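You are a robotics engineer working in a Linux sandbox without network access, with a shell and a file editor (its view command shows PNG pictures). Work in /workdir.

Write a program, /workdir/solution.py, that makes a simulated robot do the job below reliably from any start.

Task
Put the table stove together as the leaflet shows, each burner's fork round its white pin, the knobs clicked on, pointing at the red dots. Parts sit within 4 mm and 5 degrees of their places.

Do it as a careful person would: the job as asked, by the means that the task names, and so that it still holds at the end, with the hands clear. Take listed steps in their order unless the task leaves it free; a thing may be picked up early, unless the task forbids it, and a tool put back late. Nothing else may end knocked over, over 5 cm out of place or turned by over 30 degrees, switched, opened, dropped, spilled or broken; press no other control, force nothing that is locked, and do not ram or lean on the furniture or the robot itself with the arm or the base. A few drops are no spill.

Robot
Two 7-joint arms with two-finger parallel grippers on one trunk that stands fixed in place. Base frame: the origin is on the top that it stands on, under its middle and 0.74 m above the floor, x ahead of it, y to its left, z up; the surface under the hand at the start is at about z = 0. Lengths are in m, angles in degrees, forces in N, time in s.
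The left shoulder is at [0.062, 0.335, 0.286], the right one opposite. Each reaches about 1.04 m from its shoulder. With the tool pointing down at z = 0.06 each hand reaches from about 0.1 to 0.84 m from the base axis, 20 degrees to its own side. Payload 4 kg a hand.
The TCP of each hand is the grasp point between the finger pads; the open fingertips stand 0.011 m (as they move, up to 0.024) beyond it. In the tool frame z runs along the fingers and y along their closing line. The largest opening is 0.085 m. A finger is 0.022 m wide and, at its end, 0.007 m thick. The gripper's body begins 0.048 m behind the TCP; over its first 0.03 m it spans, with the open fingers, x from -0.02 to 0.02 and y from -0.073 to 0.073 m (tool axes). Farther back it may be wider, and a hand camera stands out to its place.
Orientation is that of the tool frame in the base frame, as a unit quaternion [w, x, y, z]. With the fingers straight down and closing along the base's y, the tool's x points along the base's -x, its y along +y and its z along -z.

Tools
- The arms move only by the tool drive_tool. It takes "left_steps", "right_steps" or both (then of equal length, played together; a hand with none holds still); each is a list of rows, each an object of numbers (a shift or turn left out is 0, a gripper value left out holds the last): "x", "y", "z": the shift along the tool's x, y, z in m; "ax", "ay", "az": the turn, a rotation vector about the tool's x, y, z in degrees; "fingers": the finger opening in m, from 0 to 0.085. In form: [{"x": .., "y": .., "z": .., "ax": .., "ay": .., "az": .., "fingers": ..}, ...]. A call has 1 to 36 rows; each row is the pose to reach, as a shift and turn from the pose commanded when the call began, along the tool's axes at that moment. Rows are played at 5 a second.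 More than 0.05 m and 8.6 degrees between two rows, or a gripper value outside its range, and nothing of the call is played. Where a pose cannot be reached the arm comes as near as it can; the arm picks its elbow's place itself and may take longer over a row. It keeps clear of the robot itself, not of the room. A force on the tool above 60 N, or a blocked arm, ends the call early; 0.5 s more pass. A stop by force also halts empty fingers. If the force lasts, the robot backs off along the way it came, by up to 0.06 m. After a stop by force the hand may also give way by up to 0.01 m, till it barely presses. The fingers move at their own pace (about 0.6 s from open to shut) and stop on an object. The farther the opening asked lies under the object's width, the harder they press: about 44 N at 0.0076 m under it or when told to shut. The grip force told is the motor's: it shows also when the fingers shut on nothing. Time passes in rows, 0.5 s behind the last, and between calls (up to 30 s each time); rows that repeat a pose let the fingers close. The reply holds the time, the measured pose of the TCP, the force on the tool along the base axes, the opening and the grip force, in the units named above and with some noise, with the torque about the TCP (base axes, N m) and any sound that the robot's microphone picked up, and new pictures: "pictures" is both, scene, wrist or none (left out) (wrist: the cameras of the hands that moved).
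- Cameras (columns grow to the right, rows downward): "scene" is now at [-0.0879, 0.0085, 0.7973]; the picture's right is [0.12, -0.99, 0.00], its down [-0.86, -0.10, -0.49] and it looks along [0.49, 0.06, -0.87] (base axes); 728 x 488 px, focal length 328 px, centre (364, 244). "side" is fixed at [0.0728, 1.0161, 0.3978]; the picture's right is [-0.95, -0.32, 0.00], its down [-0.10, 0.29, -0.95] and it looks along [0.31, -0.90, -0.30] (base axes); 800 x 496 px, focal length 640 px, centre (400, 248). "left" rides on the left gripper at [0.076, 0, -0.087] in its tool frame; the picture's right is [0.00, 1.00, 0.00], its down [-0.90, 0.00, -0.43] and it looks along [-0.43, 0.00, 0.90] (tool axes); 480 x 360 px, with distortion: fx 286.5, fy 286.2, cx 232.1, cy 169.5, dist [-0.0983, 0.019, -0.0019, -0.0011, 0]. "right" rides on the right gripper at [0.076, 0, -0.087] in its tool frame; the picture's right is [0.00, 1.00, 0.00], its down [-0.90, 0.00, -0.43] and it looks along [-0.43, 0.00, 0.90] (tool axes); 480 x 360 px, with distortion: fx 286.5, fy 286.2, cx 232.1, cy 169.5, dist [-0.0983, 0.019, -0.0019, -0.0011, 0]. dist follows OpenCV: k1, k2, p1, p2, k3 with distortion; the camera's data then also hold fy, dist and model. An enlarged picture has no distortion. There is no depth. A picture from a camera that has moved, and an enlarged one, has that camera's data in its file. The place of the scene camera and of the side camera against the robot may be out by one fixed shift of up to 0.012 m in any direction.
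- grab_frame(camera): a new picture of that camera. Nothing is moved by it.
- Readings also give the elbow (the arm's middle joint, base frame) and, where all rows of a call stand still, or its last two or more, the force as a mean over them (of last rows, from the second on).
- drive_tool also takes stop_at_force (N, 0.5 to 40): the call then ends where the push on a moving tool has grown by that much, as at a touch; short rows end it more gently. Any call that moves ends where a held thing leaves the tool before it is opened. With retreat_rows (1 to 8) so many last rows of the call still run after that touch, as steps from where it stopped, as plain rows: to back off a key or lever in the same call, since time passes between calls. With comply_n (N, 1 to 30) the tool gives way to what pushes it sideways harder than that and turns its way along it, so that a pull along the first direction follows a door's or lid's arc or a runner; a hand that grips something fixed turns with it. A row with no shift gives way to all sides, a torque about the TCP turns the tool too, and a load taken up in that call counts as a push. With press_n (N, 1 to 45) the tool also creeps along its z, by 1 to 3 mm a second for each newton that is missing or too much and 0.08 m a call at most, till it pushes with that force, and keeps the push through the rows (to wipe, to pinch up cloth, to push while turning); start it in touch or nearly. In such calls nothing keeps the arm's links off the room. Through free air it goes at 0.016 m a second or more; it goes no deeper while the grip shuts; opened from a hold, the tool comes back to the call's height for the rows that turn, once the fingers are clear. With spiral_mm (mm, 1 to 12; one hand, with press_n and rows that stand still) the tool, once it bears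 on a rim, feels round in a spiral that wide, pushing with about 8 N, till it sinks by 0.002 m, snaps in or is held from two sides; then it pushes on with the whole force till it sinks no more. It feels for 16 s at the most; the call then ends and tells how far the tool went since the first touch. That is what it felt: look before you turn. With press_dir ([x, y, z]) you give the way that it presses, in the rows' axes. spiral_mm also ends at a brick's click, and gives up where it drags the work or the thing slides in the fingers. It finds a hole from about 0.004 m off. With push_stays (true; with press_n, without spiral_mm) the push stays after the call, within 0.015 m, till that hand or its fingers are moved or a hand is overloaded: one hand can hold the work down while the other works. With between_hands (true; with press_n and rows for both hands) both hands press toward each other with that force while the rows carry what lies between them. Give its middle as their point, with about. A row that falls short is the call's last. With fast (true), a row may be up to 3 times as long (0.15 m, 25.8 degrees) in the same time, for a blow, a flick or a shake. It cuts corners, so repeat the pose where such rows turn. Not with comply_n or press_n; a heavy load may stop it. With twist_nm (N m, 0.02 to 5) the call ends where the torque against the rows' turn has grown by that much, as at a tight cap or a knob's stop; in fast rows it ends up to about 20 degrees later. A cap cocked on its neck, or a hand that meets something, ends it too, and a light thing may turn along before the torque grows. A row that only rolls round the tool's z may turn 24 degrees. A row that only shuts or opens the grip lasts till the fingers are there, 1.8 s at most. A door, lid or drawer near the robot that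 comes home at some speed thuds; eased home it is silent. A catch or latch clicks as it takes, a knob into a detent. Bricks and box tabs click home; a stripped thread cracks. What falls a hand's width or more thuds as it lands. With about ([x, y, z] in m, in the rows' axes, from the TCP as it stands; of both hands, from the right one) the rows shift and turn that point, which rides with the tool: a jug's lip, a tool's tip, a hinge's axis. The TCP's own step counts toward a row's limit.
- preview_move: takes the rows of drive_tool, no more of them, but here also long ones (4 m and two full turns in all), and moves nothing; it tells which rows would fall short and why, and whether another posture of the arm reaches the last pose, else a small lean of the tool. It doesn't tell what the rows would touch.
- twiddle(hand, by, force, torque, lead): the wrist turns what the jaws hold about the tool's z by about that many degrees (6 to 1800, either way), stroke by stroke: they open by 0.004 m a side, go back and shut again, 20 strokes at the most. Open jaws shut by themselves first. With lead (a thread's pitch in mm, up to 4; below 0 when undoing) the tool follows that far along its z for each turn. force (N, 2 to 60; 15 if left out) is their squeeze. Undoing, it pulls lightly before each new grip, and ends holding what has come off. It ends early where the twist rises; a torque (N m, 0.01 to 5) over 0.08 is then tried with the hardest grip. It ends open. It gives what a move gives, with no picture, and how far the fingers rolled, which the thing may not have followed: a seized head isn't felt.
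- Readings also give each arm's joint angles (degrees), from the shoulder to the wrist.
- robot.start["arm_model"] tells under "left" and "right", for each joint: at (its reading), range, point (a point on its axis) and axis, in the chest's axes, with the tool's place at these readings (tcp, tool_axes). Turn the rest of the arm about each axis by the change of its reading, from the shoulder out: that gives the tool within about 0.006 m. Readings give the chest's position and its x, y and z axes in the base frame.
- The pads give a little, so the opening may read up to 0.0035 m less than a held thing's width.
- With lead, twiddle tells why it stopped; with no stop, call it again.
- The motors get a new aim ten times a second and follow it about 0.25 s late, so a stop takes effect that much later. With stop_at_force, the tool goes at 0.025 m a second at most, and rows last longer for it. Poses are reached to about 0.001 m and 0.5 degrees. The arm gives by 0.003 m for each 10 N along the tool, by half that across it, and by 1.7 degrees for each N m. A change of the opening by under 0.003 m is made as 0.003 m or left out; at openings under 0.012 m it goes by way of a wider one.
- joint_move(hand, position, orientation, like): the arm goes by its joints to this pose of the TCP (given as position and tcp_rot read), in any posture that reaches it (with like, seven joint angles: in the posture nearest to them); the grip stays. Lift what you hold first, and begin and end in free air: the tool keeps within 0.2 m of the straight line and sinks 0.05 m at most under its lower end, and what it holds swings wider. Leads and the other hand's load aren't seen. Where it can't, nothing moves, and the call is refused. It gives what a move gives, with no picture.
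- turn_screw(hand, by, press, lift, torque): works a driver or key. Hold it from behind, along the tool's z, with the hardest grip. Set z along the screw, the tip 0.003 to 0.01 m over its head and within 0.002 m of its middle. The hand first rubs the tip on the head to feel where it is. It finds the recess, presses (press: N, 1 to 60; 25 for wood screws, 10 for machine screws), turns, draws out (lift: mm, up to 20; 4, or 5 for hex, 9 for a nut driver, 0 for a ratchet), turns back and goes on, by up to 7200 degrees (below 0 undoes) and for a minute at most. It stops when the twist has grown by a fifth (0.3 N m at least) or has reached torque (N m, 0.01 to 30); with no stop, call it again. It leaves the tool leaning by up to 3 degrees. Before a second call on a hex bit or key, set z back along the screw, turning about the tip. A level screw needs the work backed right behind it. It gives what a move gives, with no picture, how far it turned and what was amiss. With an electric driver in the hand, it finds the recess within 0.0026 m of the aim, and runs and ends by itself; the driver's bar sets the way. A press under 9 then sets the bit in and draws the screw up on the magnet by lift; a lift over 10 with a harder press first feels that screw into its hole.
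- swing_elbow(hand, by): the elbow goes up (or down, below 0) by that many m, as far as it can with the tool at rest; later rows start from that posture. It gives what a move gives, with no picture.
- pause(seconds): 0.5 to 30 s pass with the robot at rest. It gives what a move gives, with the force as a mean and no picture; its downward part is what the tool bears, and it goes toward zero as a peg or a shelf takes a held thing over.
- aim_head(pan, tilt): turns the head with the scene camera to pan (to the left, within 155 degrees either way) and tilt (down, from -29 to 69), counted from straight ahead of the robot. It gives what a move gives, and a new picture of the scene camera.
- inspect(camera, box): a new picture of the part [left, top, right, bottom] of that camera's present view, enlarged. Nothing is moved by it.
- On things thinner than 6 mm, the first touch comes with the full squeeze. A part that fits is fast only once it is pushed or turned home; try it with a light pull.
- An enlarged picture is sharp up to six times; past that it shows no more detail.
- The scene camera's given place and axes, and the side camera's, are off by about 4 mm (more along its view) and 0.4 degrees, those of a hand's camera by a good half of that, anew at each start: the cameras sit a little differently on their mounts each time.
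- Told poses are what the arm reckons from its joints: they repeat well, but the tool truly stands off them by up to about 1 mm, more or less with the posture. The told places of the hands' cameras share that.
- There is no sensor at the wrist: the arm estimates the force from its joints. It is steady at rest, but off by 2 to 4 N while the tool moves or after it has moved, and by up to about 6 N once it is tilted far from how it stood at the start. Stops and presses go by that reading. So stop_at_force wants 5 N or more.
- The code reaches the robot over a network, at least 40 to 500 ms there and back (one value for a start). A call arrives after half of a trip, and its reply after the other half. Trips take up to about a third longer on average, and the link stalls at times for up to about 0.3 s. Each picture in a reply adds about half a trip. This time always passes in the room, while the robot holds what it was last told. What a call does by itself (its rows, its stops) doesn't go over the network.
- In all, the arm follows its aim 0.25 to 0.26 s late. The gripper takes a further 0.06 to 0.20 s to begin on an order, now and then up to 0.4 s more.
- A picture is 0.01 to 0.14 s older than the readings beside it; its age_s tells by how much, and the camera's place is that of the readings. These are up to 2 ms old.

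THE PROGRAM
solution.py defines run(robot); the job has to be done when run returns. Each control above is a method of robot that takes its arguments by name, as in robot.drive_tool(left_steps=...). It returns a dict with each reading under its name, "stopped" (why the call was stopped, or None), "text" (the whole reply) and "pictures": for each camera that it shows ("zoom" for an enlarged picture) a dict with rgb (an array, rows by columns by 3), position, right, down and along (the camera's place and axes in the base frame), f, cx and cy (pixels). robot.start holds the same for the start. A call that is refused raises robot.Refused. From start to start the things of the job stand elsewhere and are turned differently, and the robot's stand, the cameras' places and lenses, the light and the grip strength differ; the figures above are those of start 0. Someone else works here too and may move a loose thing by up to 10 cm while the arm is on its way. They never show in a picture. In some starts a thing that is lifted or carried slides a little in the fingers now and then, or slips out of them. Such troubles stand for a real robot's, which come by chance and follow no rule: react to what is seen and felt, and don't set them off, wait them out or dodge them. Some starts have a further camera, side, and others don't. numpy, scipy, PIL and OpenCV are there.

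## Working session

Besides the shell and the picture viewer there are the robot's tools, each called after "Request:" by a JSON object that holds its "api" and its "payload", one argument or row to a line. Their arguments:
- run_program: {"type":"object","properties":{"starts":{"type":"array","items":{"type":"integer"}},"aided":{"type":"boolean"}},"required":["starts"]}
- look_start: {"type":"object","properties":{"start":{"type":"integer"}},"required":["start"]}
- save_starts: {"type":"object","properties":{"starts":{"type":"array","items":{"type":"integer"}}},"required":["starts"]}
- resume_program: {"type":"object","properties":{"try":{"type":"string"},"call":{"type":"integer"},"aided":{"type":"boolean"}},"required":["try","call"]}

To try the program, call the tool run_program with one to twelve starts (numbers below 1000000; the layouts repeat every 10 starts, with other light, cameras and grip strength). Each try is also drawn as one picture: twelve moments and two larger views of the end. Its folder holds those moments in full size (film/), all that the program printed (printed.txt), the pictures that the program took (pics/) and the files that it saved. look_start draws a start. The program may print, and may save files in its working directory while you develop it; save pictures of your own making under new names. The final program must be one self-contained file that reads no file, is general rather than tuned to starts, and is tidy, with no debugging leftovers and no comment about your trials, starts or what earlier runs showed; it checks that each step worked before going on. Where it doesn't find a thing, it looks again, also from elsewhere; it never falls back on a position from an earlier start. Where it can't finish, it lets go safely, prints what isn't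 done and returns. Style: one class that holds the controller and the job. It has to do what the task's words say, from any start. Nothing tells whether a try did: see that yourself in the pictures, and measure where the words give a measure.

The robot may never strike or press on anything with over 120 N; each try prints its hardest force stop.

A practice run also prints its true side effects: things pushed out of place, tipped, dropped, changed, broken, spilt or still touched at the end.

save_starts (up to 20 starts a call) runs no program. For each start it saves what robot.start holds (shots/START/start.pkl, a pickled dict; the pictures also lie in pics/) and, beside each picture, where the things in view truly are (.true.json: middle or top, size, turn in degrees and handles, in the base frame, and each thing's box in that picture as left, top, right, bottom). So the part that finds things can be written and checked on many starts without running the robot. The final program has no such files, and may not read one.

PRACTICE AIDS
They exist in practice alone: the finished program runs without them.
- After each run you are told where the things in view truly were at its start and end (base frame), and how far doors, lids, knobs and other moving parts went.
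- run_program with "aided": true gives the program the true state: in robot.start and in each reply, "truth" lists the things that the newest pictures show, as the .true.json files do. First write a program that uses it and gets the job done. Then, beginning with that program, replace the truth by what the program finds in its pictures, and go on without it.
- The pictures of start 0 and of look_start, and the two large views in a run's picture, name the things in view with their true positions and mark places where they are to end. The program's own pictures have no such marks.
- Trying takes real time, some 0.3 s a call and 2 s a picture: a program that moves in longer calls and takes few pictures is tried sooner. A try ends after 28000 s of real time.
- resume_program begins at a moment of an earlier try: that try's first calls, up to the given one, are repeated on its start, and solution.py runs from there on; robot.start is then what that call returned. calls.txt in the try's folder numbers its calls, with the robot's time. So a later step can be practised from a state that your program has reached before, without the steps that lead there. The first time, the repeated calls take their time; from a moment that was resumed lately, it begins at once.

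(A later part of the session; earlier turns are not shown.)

```bash
cd /workdir; cat src/c_ctl.py
```

```text
class StoveAssembly:
    """Drives the two arms and does the job."""

    def __init__(self, robot):
        self.robot = robot
        self.state = dict(robot.start)
        self.aim = {hand: self.tool(hand) for hand in HANDS}
        self.mount = {hand: np.eye(4) for hand in HANDS}
        self.stove = None
        self.parts = []
        self.held = None
        self.table = None
        self.lens = {}
        self.failed = []
        self.heard = ''
        self.room = [thing(shape('headroom', [block(700, 0, 550, 1500, 0, 265)], 999.), np.eye(4))]

    # ------------------------------------------------------------ readings

    def call(self, control, **arguments):
        reply = getattr(self.robot, control)(**arguments)
        self.state.update(reply)
        self.heard += ' '.join(line for line in reply['text'].splitlines() if line.startswith('heard'))
        return reply

    def tool(self, hand):
        w, x, y, z = self.state[hand + '_tcp_rot']
        pose = shift(*np.multiply(self.state[hand + '_position'], 1000))
        pose[:3, :3] = Rotation.from_quat([x, y, z, w]).as_matrix()
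        return pose

    def joints(self, hand):
        return JOINT_SIGNS[hand] * self.state[hand + '_joint angles']

    def opening(self, hand):
        return float(np.clip(1000 * self.state[hand + '_grip_width'], 0, WIDE_OPEN))

    def obstacles(self, hand, without=None):
        """All that this hand has to keep clear of. The other arm counts as parked once the stove is known."""
        other = HANDS[hand == 'left']
        arm = links(other, self.joints(other) if self.stove is None else PARKED[other])
        fixed = [thing(TRUNK, np.eye(4))] + [thing(COLUMN, shift(*SHOULDER[side][:2, 3])) for side in HANDS]
        loose = [part for part in self.parts if part is not without and not (self.held and part is self.held.part)]
        return self.room + [self.stove] * bool(self.stove) + fixed + loose + [thing(kind, pose) for kind, pose in zip(LINKS, arm)]

    # ------------------------------------------------------------ moving

    def route(self, hand, goal):
        """Postures to pass, such that moving the joints evenly from one to the next touches nothing."""
        start, balls, obstacles = self.joints(hand), hand_balls(self.opening(hand)), self.obstacles(hand)
        if self.held and self.held.hand == hand:
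            points = moved(self.held.pose, self.held.part.kind.points[::4])
            balls = np.vstack([balls, np.c_[points, 2 + abs(points[:, X]) / 4]])  # it may pivot in the fingers
        ends = np.array([start, goal])
        end_tools, end_gaps = links(hand, ends)[2], clearance(hand, ends, balls, obstacles)

        def raised(tool):
            rise, limit = grid((40., 90, 150, 230), (720., 420))
            wrist = (inv(SHOULDER[hand]) @ tool @ shift(z=-WRIST_TO_TOOL))[:3, 3]
            limit = np.minimum(limit, np.sqrt(np.maximum(715 ** 2 - (wrist[2] + rise) ** 2, 1)))
            pull = np.minimum(limit / length(wrist[:2]) - 1, 0)
            postures = joints_for(hand, shift(wrist[0] * pull, wrist[1] * pull, rise) @ tool)
            return [()] + [(tuple(q),) for q in np.unique(postures[np.isfinite(strain(postures))].round(1), axis=0)]

        def free(a, b):
            postures = np.linspace(a, b, int(way_length(a, b) / 8) + 3)
            away = length(links(hand, postures)[2][:, None, :3, 3] - end_tools[:, :3, 3])
            needed = np.minimum((end_gaps - 2 + .15 * away[..., None]).min(1), 18)
            return (clearance(hand, postures, balls, obstacles) >= needed).all()

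        ways = [(tuple(start), *up, *down, tuple(goal)) for up in raised(end_tools[0]) for down in raised(end_tools[1])]
        ways.sort(key=lambda way: sum(way_length(a, b) + 30 for a, b in zip(way, way[1:])))
        known = {}
        for way in ways:
            legs = list(zip(way, way[1:]))
            if all(known[leg] if leg in known else known.setdefault(leg, free(*leg)) for leg in legs):
                return [q for a, b in legs for q in np.linspace(a, b, int(abs(a[0] - b[0]) / 65) + 2)[1:]]
        return None

    def travel(self, hand, goal):
        """Takes the tool to a pose through free air. Tells whether it got there."""
        other = HANDS[hand == 'left']
        if self.stove is not None and not self.parked(other) and not self.park(other):
            return False
        way = self.route(hand, joints_for(hand, goal))
        if way is None and abs(self.joints(hand)[2]) > 10:
            self.call('swing_elbow', hand=hand, by=.3)
            way = self.route(hand, joints_for(hand, goal))
        for joints in way or []:
            pose = links(hand, joints)[2]
            x, y, z, w = Rotation.from_matrix(pose[:3, :3]).as_quat().tolist()
            try:
                reply = self.call('joint_move', hand=hand, position=(pose[:3, 3] / 1000).tolist(),
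                                  orientation=[w, x, y, z], like=(JOINT_SIGNS[hand] * joints).tolist())
            except self.robot.Refused:
                return False
            if not self.arrived(hand, pose, reply):
                return False
        return way is not None

    def arrived(self, hand, goal, reply):
        """Takes note of how a move ended. A part that slips out interrupts whatever is being done."""
        miss = twist_of(inv(goal) @ self.tool(hand))
        self.aim[hand] = self.tool(hand) if reply['stopped'] else goal
        if self.held and self.held.hand == hand and (self.opening(hand) < 1.5 or 'left the tool' in str(reply['stopped'])):
            raise InterruptedError('the part has left the fingers')
        return not reply['stopped'] and length(miss[:3]) < 4 and length(miss[3:]) < 2

    def parked(self, hand):
        return length((self.tool(hand) - links(hand, PARKED[hand])[2])[:3, 3]) < 20

    def park(self, hand):
        return self.parked(hand) or self.travel(hand, links(hand, PARKED[hand])[2])

    def slide(self, hand, goal, **options):
        """Moves the tool along a straight line. Tells whether it got there."""
        twist = twist_of(inv(self.aim[hand]) @ goal)
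        count = int(max(length(twist[:3]) / 25, length(twist[3:]) / 6)) + 1
        rows = [dict(zip(('x', 'y', 'z', 'ax', 'ay', 'az'), (twist * ([.001] * 3 + [1] * 3) * (i + 1) / count).tolist()))
                for i in range(count)]
        return self.arrived(hand, goal, self.call('drive_tool', **{hand + '_steps': rows}, **options))

    def fingers(self, hand, opening):
        self.call('drive_tool', **{hand + '_steps': [{'fingers': opening / 1000}]})

    # ------------------------------------------------------------ looking

    def picture(self, hand, tiles):
        """The hand camera's whole view without distortion, pieced together from enlarged tiles."""
        whole = self.robot.start['pictures'][hand]
        size = np.array(whole['rgb'].shape[1::-1])
        pieces = []
        for corner in itertools.product(range(tiles), repeat=2):
            box = np.clip([size * corner // tiles - 12, size * np.add(corner, 1) // tiles + 12], 0, size)
            pieces.append(self.robot.inspect(camera=hand, box=box.ravel().tolist())['pictures']['zoom'])
        if tiles == 1:
            return pieces[0]
        joined = dict(pieces[0], **{key: whole[key] * tiles for key in ('f', 'cx', 'cy')})
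        total, weight = 0, 1e-6
        for piece in pieces:
            scale = joined['f'] / piece['f']
            place = np.c_[scale * np.eye(2), [joined[key] - .5 - scale * (piece[key] - .5) for key in ('cx', 'cy')]]
            inside = np.pad(np.ones(np.subtract(piece['rgb'].shape[:2], 2), np.uint8), 1)
            fade = cv2.warpAffine(cv2.distanceTransform(inside, cv2.DIST_C, 3), place, size * tiles)[..., None]
            total, weight = total + fade * cv2.warpAffine(piece['rgb'], place, size * tiles), weight + fade
        joined['rgb'] = (total / weight).round().astype(np.uint8)
        return joined

    def look(self, hand, tiles=1):
        """A view of the hand's camera, with the hand itself blanked out."""
        view, tool = view_of(self.picture(hand, tiles), self.mount[hand]), self.tool(hand)
        for side in (1, -1):
            *rows, knuckle = finger_sections(self.opening(hand), side)
            rows.append(np.vstack([knuckle + (3, 0, 3, 2), (0, 0, -72, 27)]))
            for pair in zip(rows, rows[1:]):
                balls = np.vstack(pair)
                blank_out(view, np.c_[moved(tool, balls[:, :3]), balls[:, 3]])
        return view

    def screens(self, without=None):
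        """The things that may hide a part from the hands' cameras."""
        things = [other for other in self.obstacles('left', without)
                  if other.kind not in LINKS and other.kind.name not in ('headroom', 'walls', 'table')]
        return things + ([thing(self.held.part.kind, self.tool(self.held.hand) @ self.held.pose)] if self.held else [])

    def survey(self):
        """Finds table, stove and leaflet with the head's camera."""
        if not all([self.park(hand) for hand in HANDS]) and not all(self.park(hand) for hand in HANDS):
            raise RuntimeError('the arms cannot be moved out of the view')
        views = []
        for pans in ((20, -20), (0,), (45, -45)):
            views += [view_of(self.call('aim_head', pan=pan, tilt=60)['pictures']['scene'], np.eye(4)) for pan in pans]
            self.table = find_table(views)
            if self.table is None:
                continue
            corners = moved(self.table.pose, np.array([(*self.table.half * signs, 0) for signs in itertools.product((1, -1), repeat=2)]))
            area = (*corners[:, :2].min(0) + 150, *corners[:, :2].max(0) - 150)
            stoves = [settle(view, STOVE, pose, 8, steps(4, 2)) for view in views for pose in candidates(view, STOVE, area, 0, 4)]
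            stove = max(stoves, key=lambda found: found.evidence, default=None)
            if stove is None or stove.share < .55:
                continue
            leaflet = max((find_leaflet(view, self.table, [stove]) for view in views), key=lambda found: found.evidence)
            if leaflet.share > .6:
                break
        else:
            raise RuntimeError('the table with stove and leaflet is not in sight')
        deep, wide = self.table.half
        walls = [block(deep + 490, 0, 500, 2000, 0, 2000)] + [block(0, side * (wide + 595), 2000, 500, 0, 2000)
                                                              for side in (1, -1) if side * self.table.pose[1, 3] + wide > 620]
        self.stove = stove
        self.room = [leaflet, thing(shape('walls', walls, 999.), self.table.pose),
                     thing(shape('table', [block(0, 0, deep, wide, -50, 0)], 999.), self.table.pose),
                     thing(shape('headroom', [block(0, 0, deep, wide, 0, TABLE_LEAD)], 999.), self.table.pose)]

    def vantages(self, hand, targets, span):
        """Free tool poses from which the hand's camera looks at one of the targets, with postures and costs."""
        if hand not in self.lens:
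            lens = self.lens[hand] = self.look(hand)
            lens.pose = inv(self.tool(hand)) @ lens.pose
        index, angle, lean = grid(np.arange(len(targets)), np.arange(0, 360, 30), (-10, 5, 20, 30))
        poses = turn(Z, angle) @ FINGERS_DOWN @ turn(Y, lean)
        focus = (self.lens[hand].pose @ shift(y=-.06 * span, z=span))[:3, 3]
        poses[:, :3, 3] = targets[index] - poses[:, :3, :3] @ focus
        joints = joints_for(hand, poses)
        cost = strain(joints)
        free = np.isfinite(cost)
        free[free] = clearance(hand, joints[free], hand_balls(WIDE_OPEN), self.obstacles(hand)).min(-1) > 25
        return poses[free], joints[free], cost[free]

    def look_at(self, point, earlier, span=290, tiles=2, hands=HANDS):
        """A slanting view of a point from another side than the earlier ones, or None."""
        options = []
        for hand in hands:
            tools, joints, cost = self.vantages(hand, point + np.array([(0, 0, 0), (0, 0, 25)]), span)
            rays = unit((tools @ self.lens[hand].pose)[:, :3, 3] - point)
            cost += self.effort(hand, joints) + 2 * tools[:, Z, X]
            for view in earlier:
                cost += 6 * np.exp(6 * (rays @ unit(view.pose[:3, 3] - point) - 1))
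            for other in self.screens():
                local = inv(other.pose)
                cost += 4 * pierced(other.kind.prisms, moved(local, point + 40 * rays), rays @ local[:3, :3].T, 0, span - 40)
            options += zip(cost, itertools.repeat(hand), tools)
        for _, hand, tool in sorted(options, key=lambda option: option[0])[:4]:
            if self.travel(hand, tool):
                self.open_to(hand, WIDE_OPEN)
                return self.look(hand, tiles)
        return None

    def look_round(self, point, earlier=()):
        """The earlier views and three more of a point."""
        views = list(earlier)
        for _ in range(3):
            views += filter(None, [self.look_at(point, views)])
        return views

    def calibrate(self, hand):
        """Finds how the hand's camera truly sits, and where the stove is, from views all round the stove."""
        tried, views, poses = [], [], []
        for span in (270, 340, 270, 300, 300, 330, 330):
            view = self.look_at((self.stove.pose @ shift(0, -15, 70))[:3, 3], tried, span, 1, [hand])
            if view is not None:
                tried.append(view)
                found = settle(view, STOVE, self.stove.pose, 20, steps(2, 1))
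                found = refined([view], STOVE, found.pose, (4, 4, 4, .5, .5, 1), (4, 2, 1.2, 1))
                if found.share > .55:
                    views.append(view)
                    poses.append(found.pose)
            if len(views) < 3:
                continue
            start = level(poses[0] @ pose_of(np.mean([twist_of(inv(poses[0]) @ pose) for pose in poses], 0)))
            x = adjust(views, STOVE, lambda x: (start @ pose_of(x[:6]), pose_of(x[6:])),
                       (4, 4, .3, 0, 0, 1, 3, 3, 4, .3, .3, .3), (6, 4, 2, 1.2, 1))
            stove, mount = start @ pose_of(x[:6]), pose_of(x[6:])
            if sighting([remounted(view, mount) for view in views], STOVE, stove).share > .55:
                self.stove.pose, self.mount[hand] = stove, self.mount[hand] @ mount
                return
        raise RuntimeError(f'the {hand} camera does not find the stove')

    def table_cells(self, pitch, margin):
        """Points of the table top, at least `margin` from its edge and from the fixed things on it."""
        x, y = grid(*[steps(half - max(margin, 0) - pitch / 2, pitch) for half in self.table.half])
        cells = moved(self.table.pose, np.c_[x, y, 0 * x])
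        for other in self.screens():
            if other.kind not in PARTS:
                cells = cells[distance(other.kind.prisms, moved(inv(other.pose), cells)) > margin]
        return cells

    def loose(self, kind=None):
        """The known parts, or those of one kind, that are neither fitted nor in a hand."""
        return [part for part in self.parts
                if part.station is None and kind in (None, part.kind) and not (self.held and part is self.held.part)]

    def missing(self):
        """The kinds of which fewer are known than the stove needs."""
        return [kind for kind in PARTS
                if sum(part.kind is kind for part in self.parts) < sum(needed is kind for needed, _ in LEAFLET_ORDER)]

    def take_stock(self, view):
        """Brings the list of the parts that stand on the table up to date with a view."""
        fixed = [other for other in self.screens() if other not in filter(standing, self.loose())]
        doubted = []
        for part in filter(standing, self.loose()):
            points = moved(part.pose, part.kind.points[::5])
            if in_sight(view, points, self.screens(part)).mean() > .75 and pixel_size(view, points).max() < 1.3:
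                found = recognise(view, part.kind, part.pose, 6, self.screens(part))
                if found is None:
                    doubted.append(part)
                elif found.pixel < 1.3 * part.pixel or apart(found.pose, part.pose) > 3:
                    vars(part).update(vars(found), serial=part.serial)
        cells = self.table_cells(20, 0)
        cells = cells[in_sight(view, cells, fixed) & (pixel_size(view, cells) < 1.3)]
        if not len(cells) or not (doubted or self.missing()):
            return
        area = (*cells[:, :2].min(0), *cells[:, :2].max(0))
        for found in parts_in(view, PARTS, area, fixed):
            if found.pixel > 1.3 or length(cells - found.pose[:3, 3]).min() > 40:
                continue
            rivals = [part for part in self.loose() if overlap(part, found)]
            if any(part not in doubted and (part in fixed or part.kind is found.kind or part.evidence > found.evidence)
                   for part in rivals):
                continue
            self.parts = [part for part in self.parts if part not in rivals]
            if found.kind not in self.missing():
                old = min(filter(standing, self.loose(found.kind)), default=None,
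                          key=lambda part: (part not in doubted, apart(part.pose, found.pose)))
                if old is None or (old not in doubted and found.share < min(old.share, .8)):
                    continue
                self.parts.remove(old)
            self.parts.append(found)

    def search(self, wanted, near=None, looks=12):
        """Looks the table over, where it has been seen least, until none of the wanted kinds is missing."""
        cells = self.table_cells(30, 10)
        unseen = np.ones(len(cells)) if near is None else .03 + np.exp(-(length(cells - near[:3, 3]) / 200) ** 2)
        lookouts = {}
        for hand in HANDS:
            tools, joints, cost = self.vantages(hand, self.table_cells(110, 0), 400)
            lens, points = self.lens[hand], moved(inv(tools), cells)
            covered = (lookup(cv2.erode(lens.free, np.ones((25, 25))), pixels(lens, points)) > 0) & (pixel_size(lens, points) < 2)
            lookouts[hand] = tools, joints, covered, 1 / (4 + cost)
        for _ in range(looks):
            if not any(kind in wanted for kind in self.missing()):
                return True
            gains = {hand: covered @ unseen * worth / (1 + self.effort(hand, joints))
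                     for hand, (_, joints, covered, worth) in lookouts.items()}
            hand = max(HANDS, key=lambda hand: gains[hand].max(initial=0))
            (tools, joints, covered, worth), best = lookouts[hand], gains[hand].argmax()
            worth[way_length(joints, joints[best]) < 120] *= .2
            if self.travel(hand, tools[best]):
                self.open_to(hand, WIDE_OPEN)
                view = self.look(hand, 2)
                self.take_stock(view)
                unseen[covered[best]] *= np.where(in_sight(view, cells[covered[best]], self.screens()), .04, .6)
        return not any(kind in wanted for kind in self.missing())

    def open_to(self, hand, opening):
        if abs(self.opening(hand) - opening) > 3:
            self.fingers(hand, opening)

    # ------------------------------------------------------------ planning

    def effort(self, hand, joints):
        """What it costs to get this hand from where it is to the postures."""
        return way_length(joints, self.joints(hand)) / 1500 + .3 * (not self.parked(HANDS[hand == 'left']))

    def rate(self, hand, part, tools, lead, opening, from_here=False):
        """What it costs to grip or release the part with the tool at these poses; infinite where it cannot be."""
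        flat = tools.reshape(-1, 4, 4)
        joints = joints_for(hand, np.stack([flat, flat @ shift(z=-20), shift(z=lead + SPARE) @ flat, flat @ HOVER], 1))
        cost = strain(joints).max(1) + (self.effort(hand, joints[:, 3]) if from_here else 0)
        for side, pose in self.failed:
            cost += 3 * (side == hand) * (length((flat - pose)[:, :3].reshape(-1, 12) * np.tile((60, 60, 60, 1), 3)) < 55)
        able = np.isfinite(cost)
        obstacles = [other for other in self.obstacles(hand, part) if other.kind.name != 'headroom']
        near = np.array([other.kind in PARTS or other.kind is STOVE or other.kind.name == 'table' for other in obstacles])
        gaps = clearance(hand, joints[able], hand_balls(opening), obstacles).min(1) - np.where(near, .8, 8)
        cost[able] += np.where(gaps < 0, np.inf, 2 * np.clip(1 - gaps / 10, 0, 1) ** 2).sum(1)
        return cost.reshape(tools.shape[:-2])

    def seat(self, kind, station):
        return self.stove.pose @ shift(STATIONS[station]) @ shift(*kind.seat)

    def free_spots(self, part):
        """Poses on the table at which the part may be set down."""
        cells = self.table_cells(35, part.kind.radius + 25)
        room = np.full(len(cells), 60.)
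        for other in self.loose():
            if other is not part:
                reach = length(other.kind.points[:, :2]).max() + length(part.kind.points[:, :2]).max()
                room = np.minimum(room, length(cells[:, :2] - other.pose[:2, 3]) - reach)
        return shift(*cells[room > 15].T)

    def plan(self, part, station):
        """The best way to grip the part: for its seat, for a spot where it can be gripped anew, or to put it aside."""
        kind, ways = part.kind, same_ways(part.kind)[:, None]
        grips, awkward = grips_for(kind)
        picks = {hand: self.rate(hand, part, part.pose @ ways @ grips, TABLE_LEAD, kind.opening, True) + awkward for hand in HANDS}
        plans = []

        def offer(hand, grips, cost, width=kind.width, opening=kind.opening, station=None, spot=None):
            plans.append(SimpleNamespace(cost=cost.min(), hand=hand, grip=grips.reshape(-1, 4, 4)[cost.argmin()],
                                         width=width, opening=opening, station=station, spot=spot))

        def best():
            return min(plans, key=lambda plan: plan.cost)

        if station is None:
            for hand in HANDS:
                offer(hand, ways @ grips, picks[hand])
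            return best()
        puts = {hand: self.rate(hand, part, self.seat(kind, station) @ ways @ grips, kind.lead, kind.opening).min(0) for hand in HANDS}
        for hand in HANDS:
            offer(hand, ways @ grips, picks[hand] + puts[hand], station=station)
        if best().cost > RELAY_COST + 2.5:
            spots = self.free_spots(part)
            spots = spots[np.argsort(apart(spots, part.pose) + apart(spots, self.seat(kind, station))
                                     + 2 * np.maximum(*[abs(apart(spots, SHOULDER[hand]) - 470) for hand in HANDS]))[:40]]
            spots = (spots[:, None] @ turn(Z, np.arange(0, 360 / max(kind.fold, 1), 30 if kind.fold else 360))).reshape(-1, 1, 1, 4, 4)

            def at_spots(hand, cost):
                few = np.argsort(cost)[:4]
                return few, self.rate(hand, part, spots @ ways[::1 if kind.fold else 2] @ grips[few], TABLE_LEAD, kind.opening).min(1) + cost[few]

            onward = np.min([at_spots(hand, puts[hand] + awkward)[1].min(1, initial=np.inf) for hand in HANDS], 0)
            for hand in HANDS if len(spots) else ():
                few, cost = at_spots(hand, picks[hand].min(0))
                cost = cost + onward[:, None] + RELAY_COST
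                spot, grip = np.unravel_index(cost.argmin(), cost.shape)
                offer(hand, ways[picks[hand][:, few[grip]].argmin()] @ grips[few[grip]], cost.min(), spot=spots[spot, 0, 0])
        if best().cost > RIGHTING_COST and kind.waist and tilt_of(part.pose) > 10:
            grips, awkward = righting_grips(kind, part.pose)
            width, opening = 2 * kind.radius, 2 * kind.radius + 14
            for hand in HANDS if len(grips) else ():
                cost = self.rate(hand, part, part.pose @ grips, TABLE_LEAD, opening, True)
                offer(hand, grips, cost + awkward + RIGHTING_COST, width, opening)
        return best()
```

```bash
cd /workdir; cat src/d_job.py
```

```text
    # ------------------------------------------------------------ picking

    def pick(self, part, station):
        """Takes the part up, measuring it on the way. Tells whether it is in the hand."""
        plan, measured = self.plan(part, station), False
        for _ in range(4):
            if not np.isfinite(plan.cost):
                return False
            hand, tool = plan.hand, part.pose @ plan.grip
            away = twist_of(inv(self.tool(hand)) @ tool @ HOVER)
            if measured and length(away[:3]) < 25 and length(away[3:]) < 12:
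                break
            self.open_to(hand, plan.opening)
            if not self.travel(hand, tool @ HOVER):
                self.failed.append((hand, tool))
                return False
            view = self.look(hand)
            self.take_stock(view)
            if part not in self.parts:
                return False
            measured = self.measure(part, 4, view)
            if not measured and length((tool - part.pose @ plan.grip)[:3, 3]) < 25:
                self.failed.append((hand, tool))
                self.lose(part, False)
                return False
            plan = self.plan(part, station)
        else:
            return False
        self.open_to(hand, plan.opening)
        closing_in = self.slide(hand, tool @ shift(z=-40)) and self.measure(part, 2, self.look(hand))
        tool = part.pose @ plan.grip
        if closing_in and self.slide(hand, tool @ shift(z=-22)) and self.slide(hand, tool, stop_at_force=9):
            self.fingers(hand, 0)
            if abs(self.opening(hand) - plan.width) < (3.2 if plan.width < 20 else 4.5):
                self.held = SimpleNamespace(part=part, pose=inv(plan.grip), **vars(plan))
                self.find_in_hand(self.look(hand))
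                self.slide(hand, shift(z=TABLE_LEAD + 10) @ tool)
                return True
            self.fingers(hand, plan.opening)
        self.slide(hand, tool @ HOVER)
        if closing_in:
            self.failed.append((hand, tool))
            self.lose(part, True)
        return False

    def measure(self, part, reach, view):
        """Takes a loose part's pose from a fresh view. Tells whether it may still be about where it was thought."""
        found = recognise(view, part.kind, part.pose, reach, self.screens(part))
        if found is not None:
            vars(part).update(vars(found), serial=part.serial)
        return found is not None or not standing(part)

    def find_in_hand(self, view):
        """Measures how the held part sits between the fingers, where it may have slid or pivoted. Tells whether it could."""
        kind, tool = self.held.part.kind, self.tool(self.held.hand)
        pose, pinch = tool @ self.held.pose, tool @ shift(z=fingertip(self.held.width) - 5)
        for reach, tips in ((5, [0]), (9, steps(60, 3))):
            along, deep = grid(steps(reach, 1), steps(.6 * reach, 1))
            slides, twists = (pinch @ shift(along, 0, deep) @ inv(pinch))[:, None], turn(Z, steps(12 * (kind in BURNERS), 2))
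            tries = [best_of(view, kind, tipped, (slides @ tipped @ twists).reshape(-1, 4, 4), 1)
                     for tipped in pinch @ turn(Y, tips) @ inv(pinch) @ pose]
            starts = [pose] + [start for _, start in sorted(tries, key=lambda attempt: -attempt[0])[:5]]
            fits = [refined([view], kind, start, (2, .7, 2, 1, 2, 1), (2, 1.2, .8, .6), pivot=pinch) for start in starts]
            found = max(fits, key=lambda fit: fit.evidence + 6 * (fit is fits[0]))
            if found.share > .55:
                self.held.pose = inv(tool) @ found.pose
                return True
        return False

    # ------------------------------------------------------------ placing

    def find_stove(self, view):
        """Takes the stove's pose from the view, if enough of it shows."""
        screens = [other for other in self.screens() if other is not self.stove]
        found = refined([view], STOVE, self.stove.pose, (.7, .7, 0, 0, 0, .15), (2, 1.2, 1), screens)
        for reach, turns in ((16, steps(6, 1.5)), (100, steps(20, 4))):
            if found.share < .5 and found.count > 40:
                found = settle(view, STOVE, self.stove.pose, reach, turns, screens)
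        if found.share > .55 and found.count > 40:
            change = found.pose @ inv(self.stove.pose)
            self.stove.pose = found.pose
            for part in self.parts:
                if part.station is not None:
                    part.pose = change @ part.pose

    def set_down(self, base, places):
        """Brings the held part to the best of these places on `base`, the stove or the table, and lets go.

        Tells whether it did.
        """
        held, hand, part = self.held, self.held.hand, self.held.part
        lead = part.kind.lead if base is self.stove else TABLE_LEAD
        places = inv(base.pose) @ places.reshape(-1, 4, 4)
        for _ in range(3):
            cost = self.rate(hand, part, base.pose @ places @ inv(held.pose), lead, held.opening, True)
            if not np.isfinite(cost.min(initial=np.inf)):
                return False
            place = places[cost.argmin()]
            tool = base.pose @ place @ inv(held.pose)
            if self.travel(hand, shift(z=lead + SPARE) @ tool):
                for _ in range(4):
                    view = self.look(hand)
                    known = self.find_in_hand(view) or base is self.table
                    (self.find_stove if base is self.stove else self.take_stock)(view)
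                    tool = base.pose @ place @ inv(held.pose)
                    change = twist_of(inv(self.aim[hand] @ held.pose) @ shift(z=lead) @ base.pose @ place)
                    free = known and np.isfinite(self.rate(hand, part, tool[None], lead, held.opening)[0])
                    if not free or (length(change[:3]) < 1 and length(change[3:]) < 1.2):
                        break
                    self.slide(hand, shift(z=lead) @ tool)
                above = self.aim[hand]
                if free and self.lower(tool, base is self.stove):
                    self.let_go(base.pose @ place)
                    return True
                self.slide(hand, shift(z=SPARE) @ above)
            self.failed.append((hand, tool))
        return False

    def lower(self, tool, onto_stove):
        """Lowers the held part until it bears; a knob is then pushed till it clicks. Tells whether it is home."""
        hand, self.heard = self.held.hand, ''
        self.slide(hand, shift(z=-4) @ tool, stop_at_force=7)
        short = self.tool(hand)[Z, 3] - tool[Z, 3]
        if not onto_stove:
            return short < 15
        if self.held.part.kind is not KNOB or short > 9:
            return short < 3
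        for force in (28, 38):
            if 'snap' not in self.heard:
                self.slide(hand, shift(z=-force / 2.3) @ tool, stop_at_force=force)
                self.slide(hand, self.tool(hand))
        return 'snap' in self.heard

    def let_go(self, pose):
        """Opens the fingers and draws them back from the part, which is now taken to have this pose."""
        held, self.held = self.held, None
        self.fingers(held.hand, held.opening)
        held.part.pose = pose
        for back in (25, 75):
            self.slide(held.hand, self.aim[held.hand] @ shift(z=-back))

    def let_go_here(self):
        """Lowers the held part onto whatever is under it, and lets go."""
        held, self.held = self.held, None
        self.slide(held.hand, shift(z=-self.tool(held.hand)[Z, 3]) @ self.tool(held.hand), stop_at_force=7)
        self.held = held
        self.let_go(self.tool(held.hand) @ held.pose)

    def put_aside(self):
        """Sets the held part on the table, as nearly upright as the arm allows; from a slant it rights itself."""
        part, line = self.held.part, self.held.pose[Y, :3]
        spots = self.free_spots(part)[:, None] @ turn(Z, np.arange(0, 360, 20))
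        for slant in (0, 25, 45, 58, 66, 73):
            poses = pose_of([(0, 0, 0, *line * slant * side) for side in (1, -1)])
            poses = shift(z=-moved(poses, part.kind.points)[..., Z].min(1)) @ poses
            if self.set_down(self.table, spots[:, :, None] @ poses):
                break
        else:
            if not self.set_down(self.table, part.pose):
                self.let_go_here()
        self.lose(part, True)

    # ------------------------------------------------------------ finding again

    def lose(self, part, fallen):
        """Forgets where a part is and looks for it anew; a fallen one may lie any way up."""
        self.parts.remove(part)
        if fallen or not self.search([part.kind], part.pose, 5):
            self.find_fallen(part.kind, middle_of(part))

    def find_fallen(self, kind, near):
        """Looks from several sides for a part that may lie any way up, first near a point and then farther off."""
        cells, doubtful = np.vstack([near * (1, 1, 0), self.table_cells(25, -999)]), []
        while len(cells) and kind in self.missing():
            away = length(cells - near * (1, 1, 0))
            centre = cells[np.where(away.min() > 0, abs(away - away.min() - 70), away).argmin()]
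            cells = cells[length(cells - centre) > 105]
            centre[Z] = 80 * (level_distance(STOVE.prisms[:1], *moved(inv(self.stove.pose), centre[None])[0, :2])[0] < 0)
            views = self.look_round(centre)
            found = fallen_part(views, kind, centre, 115, self.screens())
            if found:
                found = fallen_part(self.look_round(middle_of(found), views), kind, middle_of(found), 15, self.screens())
            if found:
                (self.parts if found.share > .58 else doubtful).append(found)
            if doubtful and kind in self.missing() and away.min() > 200:
                self.parts.append(max(doubtful, key=lambda part: part.evidence))

    def at_seat(self, pose, kind, station):
        miss = twist_of(inv(self.seat(kind, station)) @ pose)
        turned = (miss[5] + 180 / kind.fold) % (360 / kind.fold) - 180 / kind.fold if kind.fold else 0
        return length(miss[:2]) < 3.8 and abs(miss[2]) < 2.5 and tilt_of(pose) < 4.5 and abs(turned) < 4.5

    def sits_right(self, part, views):
        """Whether the views bear out that a fitted part is at its seat, as far as it shows."""
        found = refined(views, part.kind, part.pose, (2, 2, 1, 1.5, 1.5, 2 * bool(part.kind.fold)), (2.5, 1.5, 1, .7), self.screens(part))
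        return found.count < 20 * len(views) or (found.share > .5 and self.at_seat(found.pose, part.kind, part.station))

    def review(self):
        """Checks the fitted parts from the top down, and looks for those that are not at their seats."""
        for station, x in enumerate(STATIONS):
            parts = sorted((part for part in self.parts if part.station == station), key=lambda part: -PARTS.index(part.kind))
            views = self.look_round((self.stove.pose @ shift(x, -45, 90))[:3, 3]) if parts else []
            for part in parts if views else ():
                if not self.sits_right(part, views):
                    self.lose(part, True)

    # ------------------------------------------------------------ the job

    def fitted(self, kind, station):
        return any(part.kind is kind and part.station == station for part in self.parts)

    def blocker(self, part):
        """The nearest other part that can be lifted away, if one is near enough to be in the fingers' way."""
        gaps = [(distance(other.kind.prisms, moved(inv(other.pose), middle_of(part)[None]))[0], other.serial, other)
                for other in self.parts if other is not part and (other.station is None or other.kind is SUPPORT)]
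        gap, _, other = min(gaps, default=(np.inf, 0, None))
        return other if gap < part.kind.radius + 70 else None

    def carry(self, part, station):
        """Takes a part to its seat at the station, or at least to a better place on the table."""
        part.station = None
        try:
            if not self.pick(part, station):
                return
            held = self.held
            if held.station is None:
                if held.spot is None or not self.set_down(self.table, held.spot @ same_ways(part.kind)):
                    self.put_aside()
                return
            if self.set_down(self.stove, self.seat(part.kind, station) @ same_ways(part.kind)):
                part.station = station
                if self.sits_right(part, [self.look(held.hand)]):
                    return
            else:
                self.put_aside()
        except InterruptedError:
            held, self.held = self.held, None
            part.pose = self.tool(held.hand) @ held.pose
            self.slide(held.hand, shift(z=30) @ self.tool(held.hand))
            self.lose(part, True)
            if min(apart(part.pose, self.seat(PAN, side)) for side in (0, 1)) > 220:
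                return
        self.review()

    def work_on(self, kind, station):
        """One attempt to bring a part of this kind nearer to its seat."""
        if not self.loose(kind) and not self.search([kind]):
            raise RuntimeError(f'the {kind.name} is not to be found')
        for part in self.loose(kind):
            if self.at_seat(part.pose, kind, station):
                part.station = station
                return
        over = [part for part in self.parts
                if part.station == station and part.kind.seat[Y] == kind.seat[Y] and PARTS.index(part.kind) > PARTS.index(kind)]
        if over:
            return self.carry(max(over, key=lambda part: PARTS.index(part.kind)), None)
        cost, _, part = min((self.plan(part, station).cost, part.serial, part) for part in self.loose(kind))
        if not np.isfinite(cost):
            blocker, station = self.blocker(part), None
            if blocker is None:
                raise RuntimeError(f'the {kind.name} lies out of reach')
            self.carry(blocker, None)
        if part in self.parts:
            self.carry(part, station)

    def to_do(self):
        return [step for step in LEAFLET_ORDER if not self.fitted(*step)]

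    def run(self):
        try:
            self.survey()
            for hand in HANDS:
                self.calibrate(hand)
            self.search(PARTS)
            attempts = []
            while self.to_do():
                step = self.to_do()[0]
                if attempts.count(step) >= MOST_ATTEMPTS:
                    raise RuntimeError(f'the {step[0].name} could not be fitted')
                attempts.append(step)
                self.work_on(*step)
                if not self.to_do():
                    self.review()
            print('The stove is put together.')
        except (RuntimeError, self.robot.Refused) as trouble:
            print(f'Stopped: {trouble}. Not fitted:', ', '.join(kind.name for kind, _ in self.to_do()))
        if self.held:
            self.let_go_here()
        for hand in HANDS:
            self.park(hand)


def run(robot):
    StoveAssembly(robot).run()
```

```bash
cd /workdir; grep -n "def look_at" -A 62 old/src_ctx4/c_ctl.py; grep -n "def vantages" -A 18 old/src_ctx4/c_ctl.py; cat dev/log.py; cat dev/brief.sh; cat dev/es.py; ls runs | tail -20
```

```text
207:    def look_at(self, hand, targets, roll, span, tiles=1):
208-        """A slanting view of one of the targets with the wrist rolled about so far, or None."""
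209-        tools, joints, cost = self.vantages(hand, targets, span)
210-        order = np.argsort(cost + abs(joints[:, 6] - roll) / 20 + 2 * tools[:, 2, X])
211-        if any(self.travel(hand, tools[i]) for i in order[:4]):
212-            self.open_to(hand, WIDE_OPEN)
213-            return self.look(hand, tiles)
214-        return None
215-
216-    def calibrate(self, hand):
217-        """Finds how the hand's camera truly sits, and where the stove is, from views all round the stove."""
218-        views, poses = [], []
219-        for roll, span in ((-115, 270), (0, 340), (115, 270), (60, 300), (-60, 300), (-140, 330), (140, 330)):
220-            targets = moved(self.stove.pose, np.array([(x, y, 70.) for x in (-40, 0, 40) for y in (-30, 0)]))
221-            view = self.look_at(hand, targets, roll, span)
222-            if view is not None:
223-                found = settle(view, STOVE, self.stove.pose, 20, steps(2, 1))
224-                found = refined([view], STOVE, found.pose, (4, 4, 4, .5, .5, 1), (4, 2, 1.2, 1))
225-                if found.share > .55:
226-                    views.append(view)
227-                    poses.append(found.pose)
228-            if len(views) < 3:
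229-                continue
230-            start = level(poses[0] @ pose_of(np.mean([twist_of(inv(poses[0]) @ pose) for pose in poses], 0)))
231-            x = adjust(views, STOVE, lambda x: (start @ pose_of(x[:6]), pose_of(x[6:])),
232-                       (4, 4, .3, 0, 0, 1, 3, 3, 4, .3, .3, .3), (6, 4, 2, 1.2, 1))
233-            stove, mount = start @ pose_of(x[:6]), pose_of(x[6:])
234-            if sighting([remounted(view, mount) for view in views], STOVE, stove).share > .55:
235-                self.stove.pose, self.mount[hand] = stove, self.mount[hand] @ mount
236-                return
237-        raise RuntimeError(f'the {hand} camera does not find the stove')
238-
239-    def table_cells(self, pitch, margin):
240-        """Points of the table top, at least `margin` from its edge and from the fixed things on it."""
241-        x, y = grid(*[steps(half - margin - pitch / 2, pitch) for half in self.table.half])
242-        cells = moved(self.table.pose, np.c_[x, y, 0 * x])
243-        for other in self.screens('left'):
244-            if other.kind not in PARTS:
245-                cells = cells[distance(other.kind.prisms, moved(inv(other.pose), cells)) > margin]
246-        return cells
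247-
248-    def loose(self, kind=None):
249-        """The known parts, or those of one kind, that are neither fitted nor in a hand."""
250-        return [part for part in self.parts
251-                if part.station is None and kind in (None, part.kind) and not (self.held and part is self.held.part)]
252-
253-    def missing(self):
254-        """The kinds of which fewer are known than the stove needs."""
255-        return [kind for kind in PARTS
256-                if sum(part.kind is kind for part in self.parts) < sum(needed is kind for needed, _ in LEAFLET_ORDER)]
257-
258-    def take_stock(self, hand, view):
259-        """Brings the list of loose parts up to date with a view."""
260-        fixed = [other for other in self.screens(hand) if other not in self.loose()]
261-        doubted = []
262-        for part in self.loose():
263-            points = moved(part.pose, part.kind.points[::5])
264-            if in_sight(view, points, self.screens(hand, part)).mean() > .75 and pixel_size(view, points).max() < 1.3:
265-                found = recognise(view, part.kind, part.pose, 6, self.screens(hand, part))
266-                if found is None:
267-                    doubted.append(part)
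268-                elif found.pixel < 1.3 * part.pixel or apart(found.pose, part.pose) > 3:
269-                    vars(part).update(vars(found), serial=part.serial)
192:    def vantages(self, hand, targets, span):
193-        """Free tool poses from which the hand's camera looks at one of the targets, with postures and costs."""
194-        if hand not in self.lens:
195-            self.lens[hand] = (self.look(hand), self.tool(hand))
196-        view, tool = self.lens[hand]
197-        index, angle, lean = grid(np.arange(len(targets)), np.arange(0, 360, 30), (-10, 5, 20, 30))
198-        poses = turn(Z, angle) @ FINGERS_DOWN @ turn(Y, lean)
199-        focus = (inv(tool) @ view.pose @ shift(y=-.06 * span, z=span))[:3, 3]
200-        poses[:, :3, 3] = targets[index] - poses[:, :3, :3] @ focus
201-        joints = joints_for(hand, poses)
202-        cost = strain(joints)
203-        free = np.isfinite(cost)
204-        free[free] = clearance(hand, joints[free], hand_balls(WIDE_OPEN), self.obstacles(hand)).min(-1) > 25
205-        return poses[free], joints[free], cost[free]
206-
207-    def look_at(self, hand, targets, roll, span, tiles=1):
208-        """A slanting view of one of the targets with the wrist rolled about so far, or None."""
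209-        tools, joints, cost = self.vantages(hand, targets, span)
210-        order = np.argsort(cost + abs(joints[:, 6] - roll) / 20 + 2 * tools[:, 2, X])




def run(robot):
    import pickle, time, functools, traceback
    np.set_printoptions(precision=1, suppress=True, linewidth=200)
    log = open('log.txt', 'w', buffering=1); T0 = time.time(); N = dict(pic=0, call=0, depth=0)
    G = globals(); C = StoveAssembly
    def yaw(T): return np.degrees(np.arctan2(T[1, 0], T[0, 0]))
    def d(o):
        if isinstance(o, np.ndarray) and o.shape == (4, 4): return f"<{o[0,3]:.1f} {o[1,3]:.1f} {o[2,3]:.1f} y{yaw(o):.1f} t{min(tilt_of(o),180-tilt_of(o)):.1f}>"
        if isinstance(o, np.ndarray): return f'array{o.shape}'
        if isinstance(o, SimpleNamespace):
            if hasattr(o, 'prisms'): return o.name
            if hasattr(o, 'kind'): return f"{o.kind.name}{d(o.pose)}" + (f"s{o.share:.2f}n{o.count}" if hasattr(o, 'share') else '')
            if hasattr(o, 'grip'): return f"plan {o.hand} c{o.cost:.1f} lean{np.degrees(np.arctan2(o.grip[2,0],-o.grip[2,2])):.0f} w{o.width:.0f} st{o.station} spot{d(o.spot)}"
            return 'view' if hasattr(o, 'rgb') else 'ns'
        if isinstance(o, (list, tuple)): return '[' + ','.join(d(x) for x in o[:16]) + ']'
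        if isinstance(o, float): return f'{o:.1f}'
        return str(o)[:60]
    def say(*a): print(f"{time.time()-T0:4.0f} c{N['call']} " + ' ' * N['depth'] + ' '.join(map(str, a)), file=log)
    G['say'], G['d'] = say, d
    class R:
        Refused = robot.Refused; start = robot.start
        def __getattr__(s, n):
            def f(**k):
                N['call'] += 1
                try: r = getattr(robot, n)(**k)
                except robot.Refused as e: N['call'] -= 1; say('REFUSED', n, e); raise
                if n in ('drive_tool', 'joint_move'):
                    ex = [l[:150] for l in r['text'].split('\n') if l and not l.startswith(('left_', 'right_', 'chest', 'head pan', 't:', 'left joints', 'right joints', 'truth')) and 'changed by as much' not in l]
                    if ex: say('!!', n, ex)
                N['truth'] = r.get('truth', N.get('truth'))
                return r
            return f
    def wrap(name, extra=None, pre=False):
        if not hasattr(C, name): return
        f = getattr(C, name)
        def g(s, *a, **k):
            if pre: say('>', name, *map(d, a))
            N['depth'] += 1; N['last'] = None
            try: r = f(s, *a, **k)
            finally: N['depth'] -= 1
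            say(name, *map(d, a), k or '', '->', d(r), extra(s, a) if extra else '')
            return r
        setattr(C, name, g)
    sight = G['sighting']
    def sg(*a, **k): N['last'] = r = sight(*a, **k); return r
    G['sighting'] = sg
    last = lambda s, a: d(N['last'])
    def moved_to(s, a):
        e = twist_of(inv(a[1]) @ s.tool(a[0])); return f"err{(s.tool(a[0]) - a[1])[:3,3]} {length(e[3:]):.1f} q{s.joints(a[0]).round().astype(int)} F{s.state[a[0]+'_contact_force']} w{s.opening(a[0]):.1f}"
    look = C.look
    def lk(s, hand, *a):
        pic = s.picture
        def keep(*b): N['p'] = pic(*b); return N['p']
        s.picture = keep; v = look(s, hand, *a); del s.picture; N['pic'] += 1
        pickle.dump(dict(pic=N['p'], hand=hand, tool=s.tool(hand), w=s.opening(hand), mount=s.mount[hand], stove=s.stove and s.stove.pose,
                         parts=[(p.kind.name, p.pose, p.station) for p in s.parts], room=[(o.kind.name, o.pose) for o in s.room],
                         held=s.held and (s.held.part.kind.name, s.held.pose, s.parts.index(s.held.part)), truth=N.get('truth')), open(f"v{N['pic']:03d}.pkl", 'wb'))
        say('look', hand, N['pic']); return v
    C.look = lk
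    for n in ('travel', 'slide'): wrap(n, moved_to)
    wrap('fingers', lambda s, a: f"w{s.opening(a[0]):.1f}")
    wrap('survey', lambda s, a: d([s.stove] + s.room[:1]) + str(s.table and s.table.half))
    wrap('calibrate', lambda s, a: d(s.stove.pose) + str(twist_of(s.mount[a[0]]).round(2).tolist()))
    wrap('take_stock', lambda s, a: 'missing ' + d(s.missing()))
    wrap('search', lambda s, a: d(s.parts))
    for n in ('measure', 'sits_right', 'find_stove'): wrap(n, last)
    wrap('look_at'); wrap('carry', None, True)
    fp = G['fallen_part']
    def fpl(V, k, c, r, o):
        f = fp(V, k, c, r, o); say('fallen_part', len(V), k.name, c.round(), r, '->', d(f), f and (f'T{tilt_of(f.pose):.0f}' + G['vs_truth'](k, f.pose))); return f
    G['fallen_part'] = fpl
    fih = C.find_in_hand
    def fh(s, v): N['was'] = s.held.pose; return fih(s, v)
    C.find_in_hand = fh
    def vs_truth(kind, pose):
        T = [t for t in N.get('truth') or [] if t['name'] == kind.name]
        if not T: return ''
        c = (pose @ shift(0, 5.5 * (kind in BURNERS), kind.high[2] / 2))[:3, 3]
        t = min(T, key=lambda t: length(1000 * np.array(t['centre']) - c)); e = c - 1000 * np.array(t['centre'])
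        dy = (yaw(pose) - t['yaw'] + 180 / max(kind.fold, 1)) % (360 / max(kind.fold, 1)) - 180 / max(kind.fold, 1)
        return f" E{e}" + (f"dy{dy:.0f}" if kind.fold else '') + f" tt{t['tilt']}/{tilt_of(pose):.0f}" + (' OFF' if length(e[:2]) > 2.2 or (kind.fold and abs(dy) > 3) else '')
    G['vs_truth'] = vs_truth
    wrap('find_in_hand', lambda s, a: f"s{N['last'].share:.2f} change{(s.held.pose - N['was'])[:3,3]}{twist_of(s.held.pose @ inv(N['was']))[3:]}" + vs_truth(s.held.part.kind, s.tool(s.held.hand) @ s.held.pose))
    for n in ('plan', 'lower', 'pick', 'set_down', 'put_aside', 'blocker', 'find_fallen', 'review'): wrap(n)
    wrap('lose', None, True)
    wrap('work_on', None, True)
    if 'experiment' in G: experiment(C, N, say)
    s = C(R())
    try: s.run()
    finally: print('real', round(time.time() - T0), 'pics', N['pic'])
#!/bin/sh
# usage: brief.sh run [from-call] [to-call]
awk -v a=${2:-0} -v b=${3:-99999} '{c=substr($2,2)+0} c>=a && c<=b' /workdir/runs/$1/log.txt | grep -v -E " look |look_at .*-> view|(travel|slide) .*-> True|fingers .* [1-9][0-9]* +->|> fit_part|take_stock .* missing \[\]" | sed -E 's/ view//; s/ +/ /g; s/^ ?[0-9]+ //; s/(measure [a-z]+) .* -> /\1 -> /; s/(pick|plan) ([a-z ]+)<[^>]*>[^ ]*/\1 \2/' | cut -c1-190
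import sys; sys.path.insert(0,'/workdir/dev')
from viz import *
import re,collections
for run in sorted(sum([glob.glob(f'/workdir/runs/{a}*') for a in sys.argv[1:]],[])):
    if not glob.glob(run+'/log.txt'): continue
    E=collections.defaultdict(list); hand=None; yaw_=0; st=collections.defaultdict(list); kind=''; cal=[]
    for l in open(run+'/log.txt'):
        m=re.search(r'(travel|slide) (left|right) <\S+ \S+ \S+ y(\S+)',l)
        if m: hand=m[2]; yaw_=float(m[3])
        m=re.search(r'> work_on (.*) \d',l)
        if m: kind=m[1].split()[-1] if 'knob ring' not in l else 'kring'
        m=re.search(r'find_in_hand.*True.* E\[([^\]]*)\]',l)
        if m: E[hand].append(turn(Z,-yaw_)[:3,:3]@np.array(m[1].split(),float))
        m=re.search(r'find_stove.*>s(\S+)n(\d+)',l)
        if m: st[kind].append(float(m[1]))
        m=re.search(r' calibrate (\w+).*>(\[.*\])',l)
        if m: cal.append(m[2].replace(', ',' '))
    print(run[-11:],' '.join(f'{h[0]}{np.mean(e,0)}±{np.std(e,0)}' for h,e in sorted(E.items())),'|',' '.join(f'{k}{np.mean(v):.2f}' for k,v in st.items())); 
    if run[-2:] in ('20','21'): print('     ',*cal)
013_start7
013_start8
014_start10
014_start11
014_start12
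014_start13
014_start14
014_start15
015_start20
015_start21
015_start22
015_start23
015_start24
015_start25
017_start20
017_start21
017_start22
017_start36
017_start40
017_start44
```

```bash
cd /workdir; cat dev/ov.py; cat tmp/rr.py; cat dev/ed.py; cat dev/build.sh; cat tmp/fh.py; df -h . | tail -1; free -m
```

```text
# usage: ov.py run cols width crop  call[:part-substring] ...
import sys; sys.path.insert(0,'/workdir/dev')
from viz import *
import re
def pics(run):
    return {int(m[1]):int(m[2]) for m in re.finditer(r' c(\d+) +look \w+ (\d+)',open(f'/workdir/runs/{run}/log.txt').read())}
def at(run,c):
    P=pics(run); return loadv(run,P[max(k for k in P if k<=c)])
if __name__=='__main__':
    run,cols,w,crop=sys.argv[1],*map(int,sys.argv[2:5]); ims=[]
    for a in sys.argv[5:]:
        c,_,name=a.partition(":"); r,_,c=c.rpartition("@"); S,v=at(run+r,int(c)); T=things_of(S)
        if name:
            tool=S.d['tool']; sel=sorted([t for t in T if name.replace('_',' ') in t.kind.name],key=lambda t:length(t.pose[:3,3]-tool[:3,3]))[:1]
            print(a,desc(sighting([v],sel[0].kind,sel[0].pose)))
            ims.append(draw(v,sel,max(3,round(w/crop/2)) if crop else 3,crop=crop*max(3,round(w/crop/2)) if crop else None,gain=1.8))
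        else: ims.append(draw(v,T+[S.stove],2))
    show(ims,cols,w)
import sys; sys.path.insert(0,'/workdir/dev'); sys.path.insert(0,'/workdir/tmp')
from ov import *
from t4 import world,setq
def state(run,c,layout):
    W=world(layout); S,v=at(run,c); W.parts=S.parts; W.held=S.held; W.stove=S.stove; deep,wide=W.table.half
    W.room.append(thing(shape('headroom', [block(0, 0, deep, wide, 0, TABLE_LEAD)], 999.), W.table.pose)); return W,S
if __name__=='__main__':
  W,S=state('017_start21',247,1); h='right'; setq(W,h,np.array([-32,65,-1,33,1,83,-3.])); W.state['right_grip_width']=.048
  G=shift(253.5,-168.7,153.2)@turn(Z,33-180)@FINGERS_DOWN; q=joints_for(h,G); print(q, W.route(h,q))
  balls=hand_balls(48); p=moved(W.held.pose,W.held.part.kind.points[::4]); balls=np.vstack([balls,np.c_[p,2+abs(p[:,0])/4]]); obs=W.obstacles(h)
  for name,a,b in (('direct',W.joints(h),q),('up',joints_for(h,shift(-60,40,90)@W.tool(h)),joints_for(h,shift(z=90)@G)),('down',joints_for(h,shift(z=90)@G),q)):
    Q=np.linspace(a,b,30); g=clearance(h,Q,balls,obs); print(name,[(o.kind.name,round(g[0,i]),round(g[:,i].min()),int(g[:,i].argmin()),round(g[-1,i])) for i,o in enumerate(obs) if g[:,i].min()<19])
def sub(path, old, new):
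    s=open(path).read(); assert s.count(old)==1, (s.count(old), path, old)
    open(path,'w').write(s.replace(old,new))
def between(path, start, end, new):
    s=open(path).read(); assert s.count(start)==1, (s.count(start), start); a=s.index(start); b=s.index(end,a+1) if end else len(s)
    open(path,'w').write(s[:a]+new+s[b:])
A,B,C,D=('/workdir/src/'+n for n in ('a_geo.py','b_see.py','c_ctl.py','d_job.py'))
#!/bin/sh
# usage: build.sh [tail]
cd /workdir; cat src/*.py > tmp/core.py
if [ -n "$1" ]; then cat tmp/core.py "$@" > solution.py; else cp tmp/core.py solution.py; fi
python3 -m py_compile solution.py
import sys; sys.path.insert(0,'/workdir/dev')
from ov import *
for c in (218,220,224,226,231,282,284,290,292,347,349,354,356):
    S,v=at('015_start21',c); S.held.width=S.held.part.kind.width; t0=time.time(); ok=S.find_in_hand(v); k=S.held.part.kind
    P=S.d['tool']@S.held.pose; cc=(P@shift(z=k.high[2]/2))[:3,3]; t=min([t for t in S.d['truth'] if t['name']==k.name],key=lambda t:length(1000*np.array(t['centre'])-cc))
    print(c,k.name,ok,desc(sighting([v],k,P)),'E',cc-1000*np.array(t['centre']),t['tilt'],f'{time.time()-t0:.1f}s')
/dev/vda        252G  5.1G   77G   7% /
               total        used        free      shared  buff/cache   available
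Mem:            3984         333        3300          13         580        3651
Swap:              0           0           0
```

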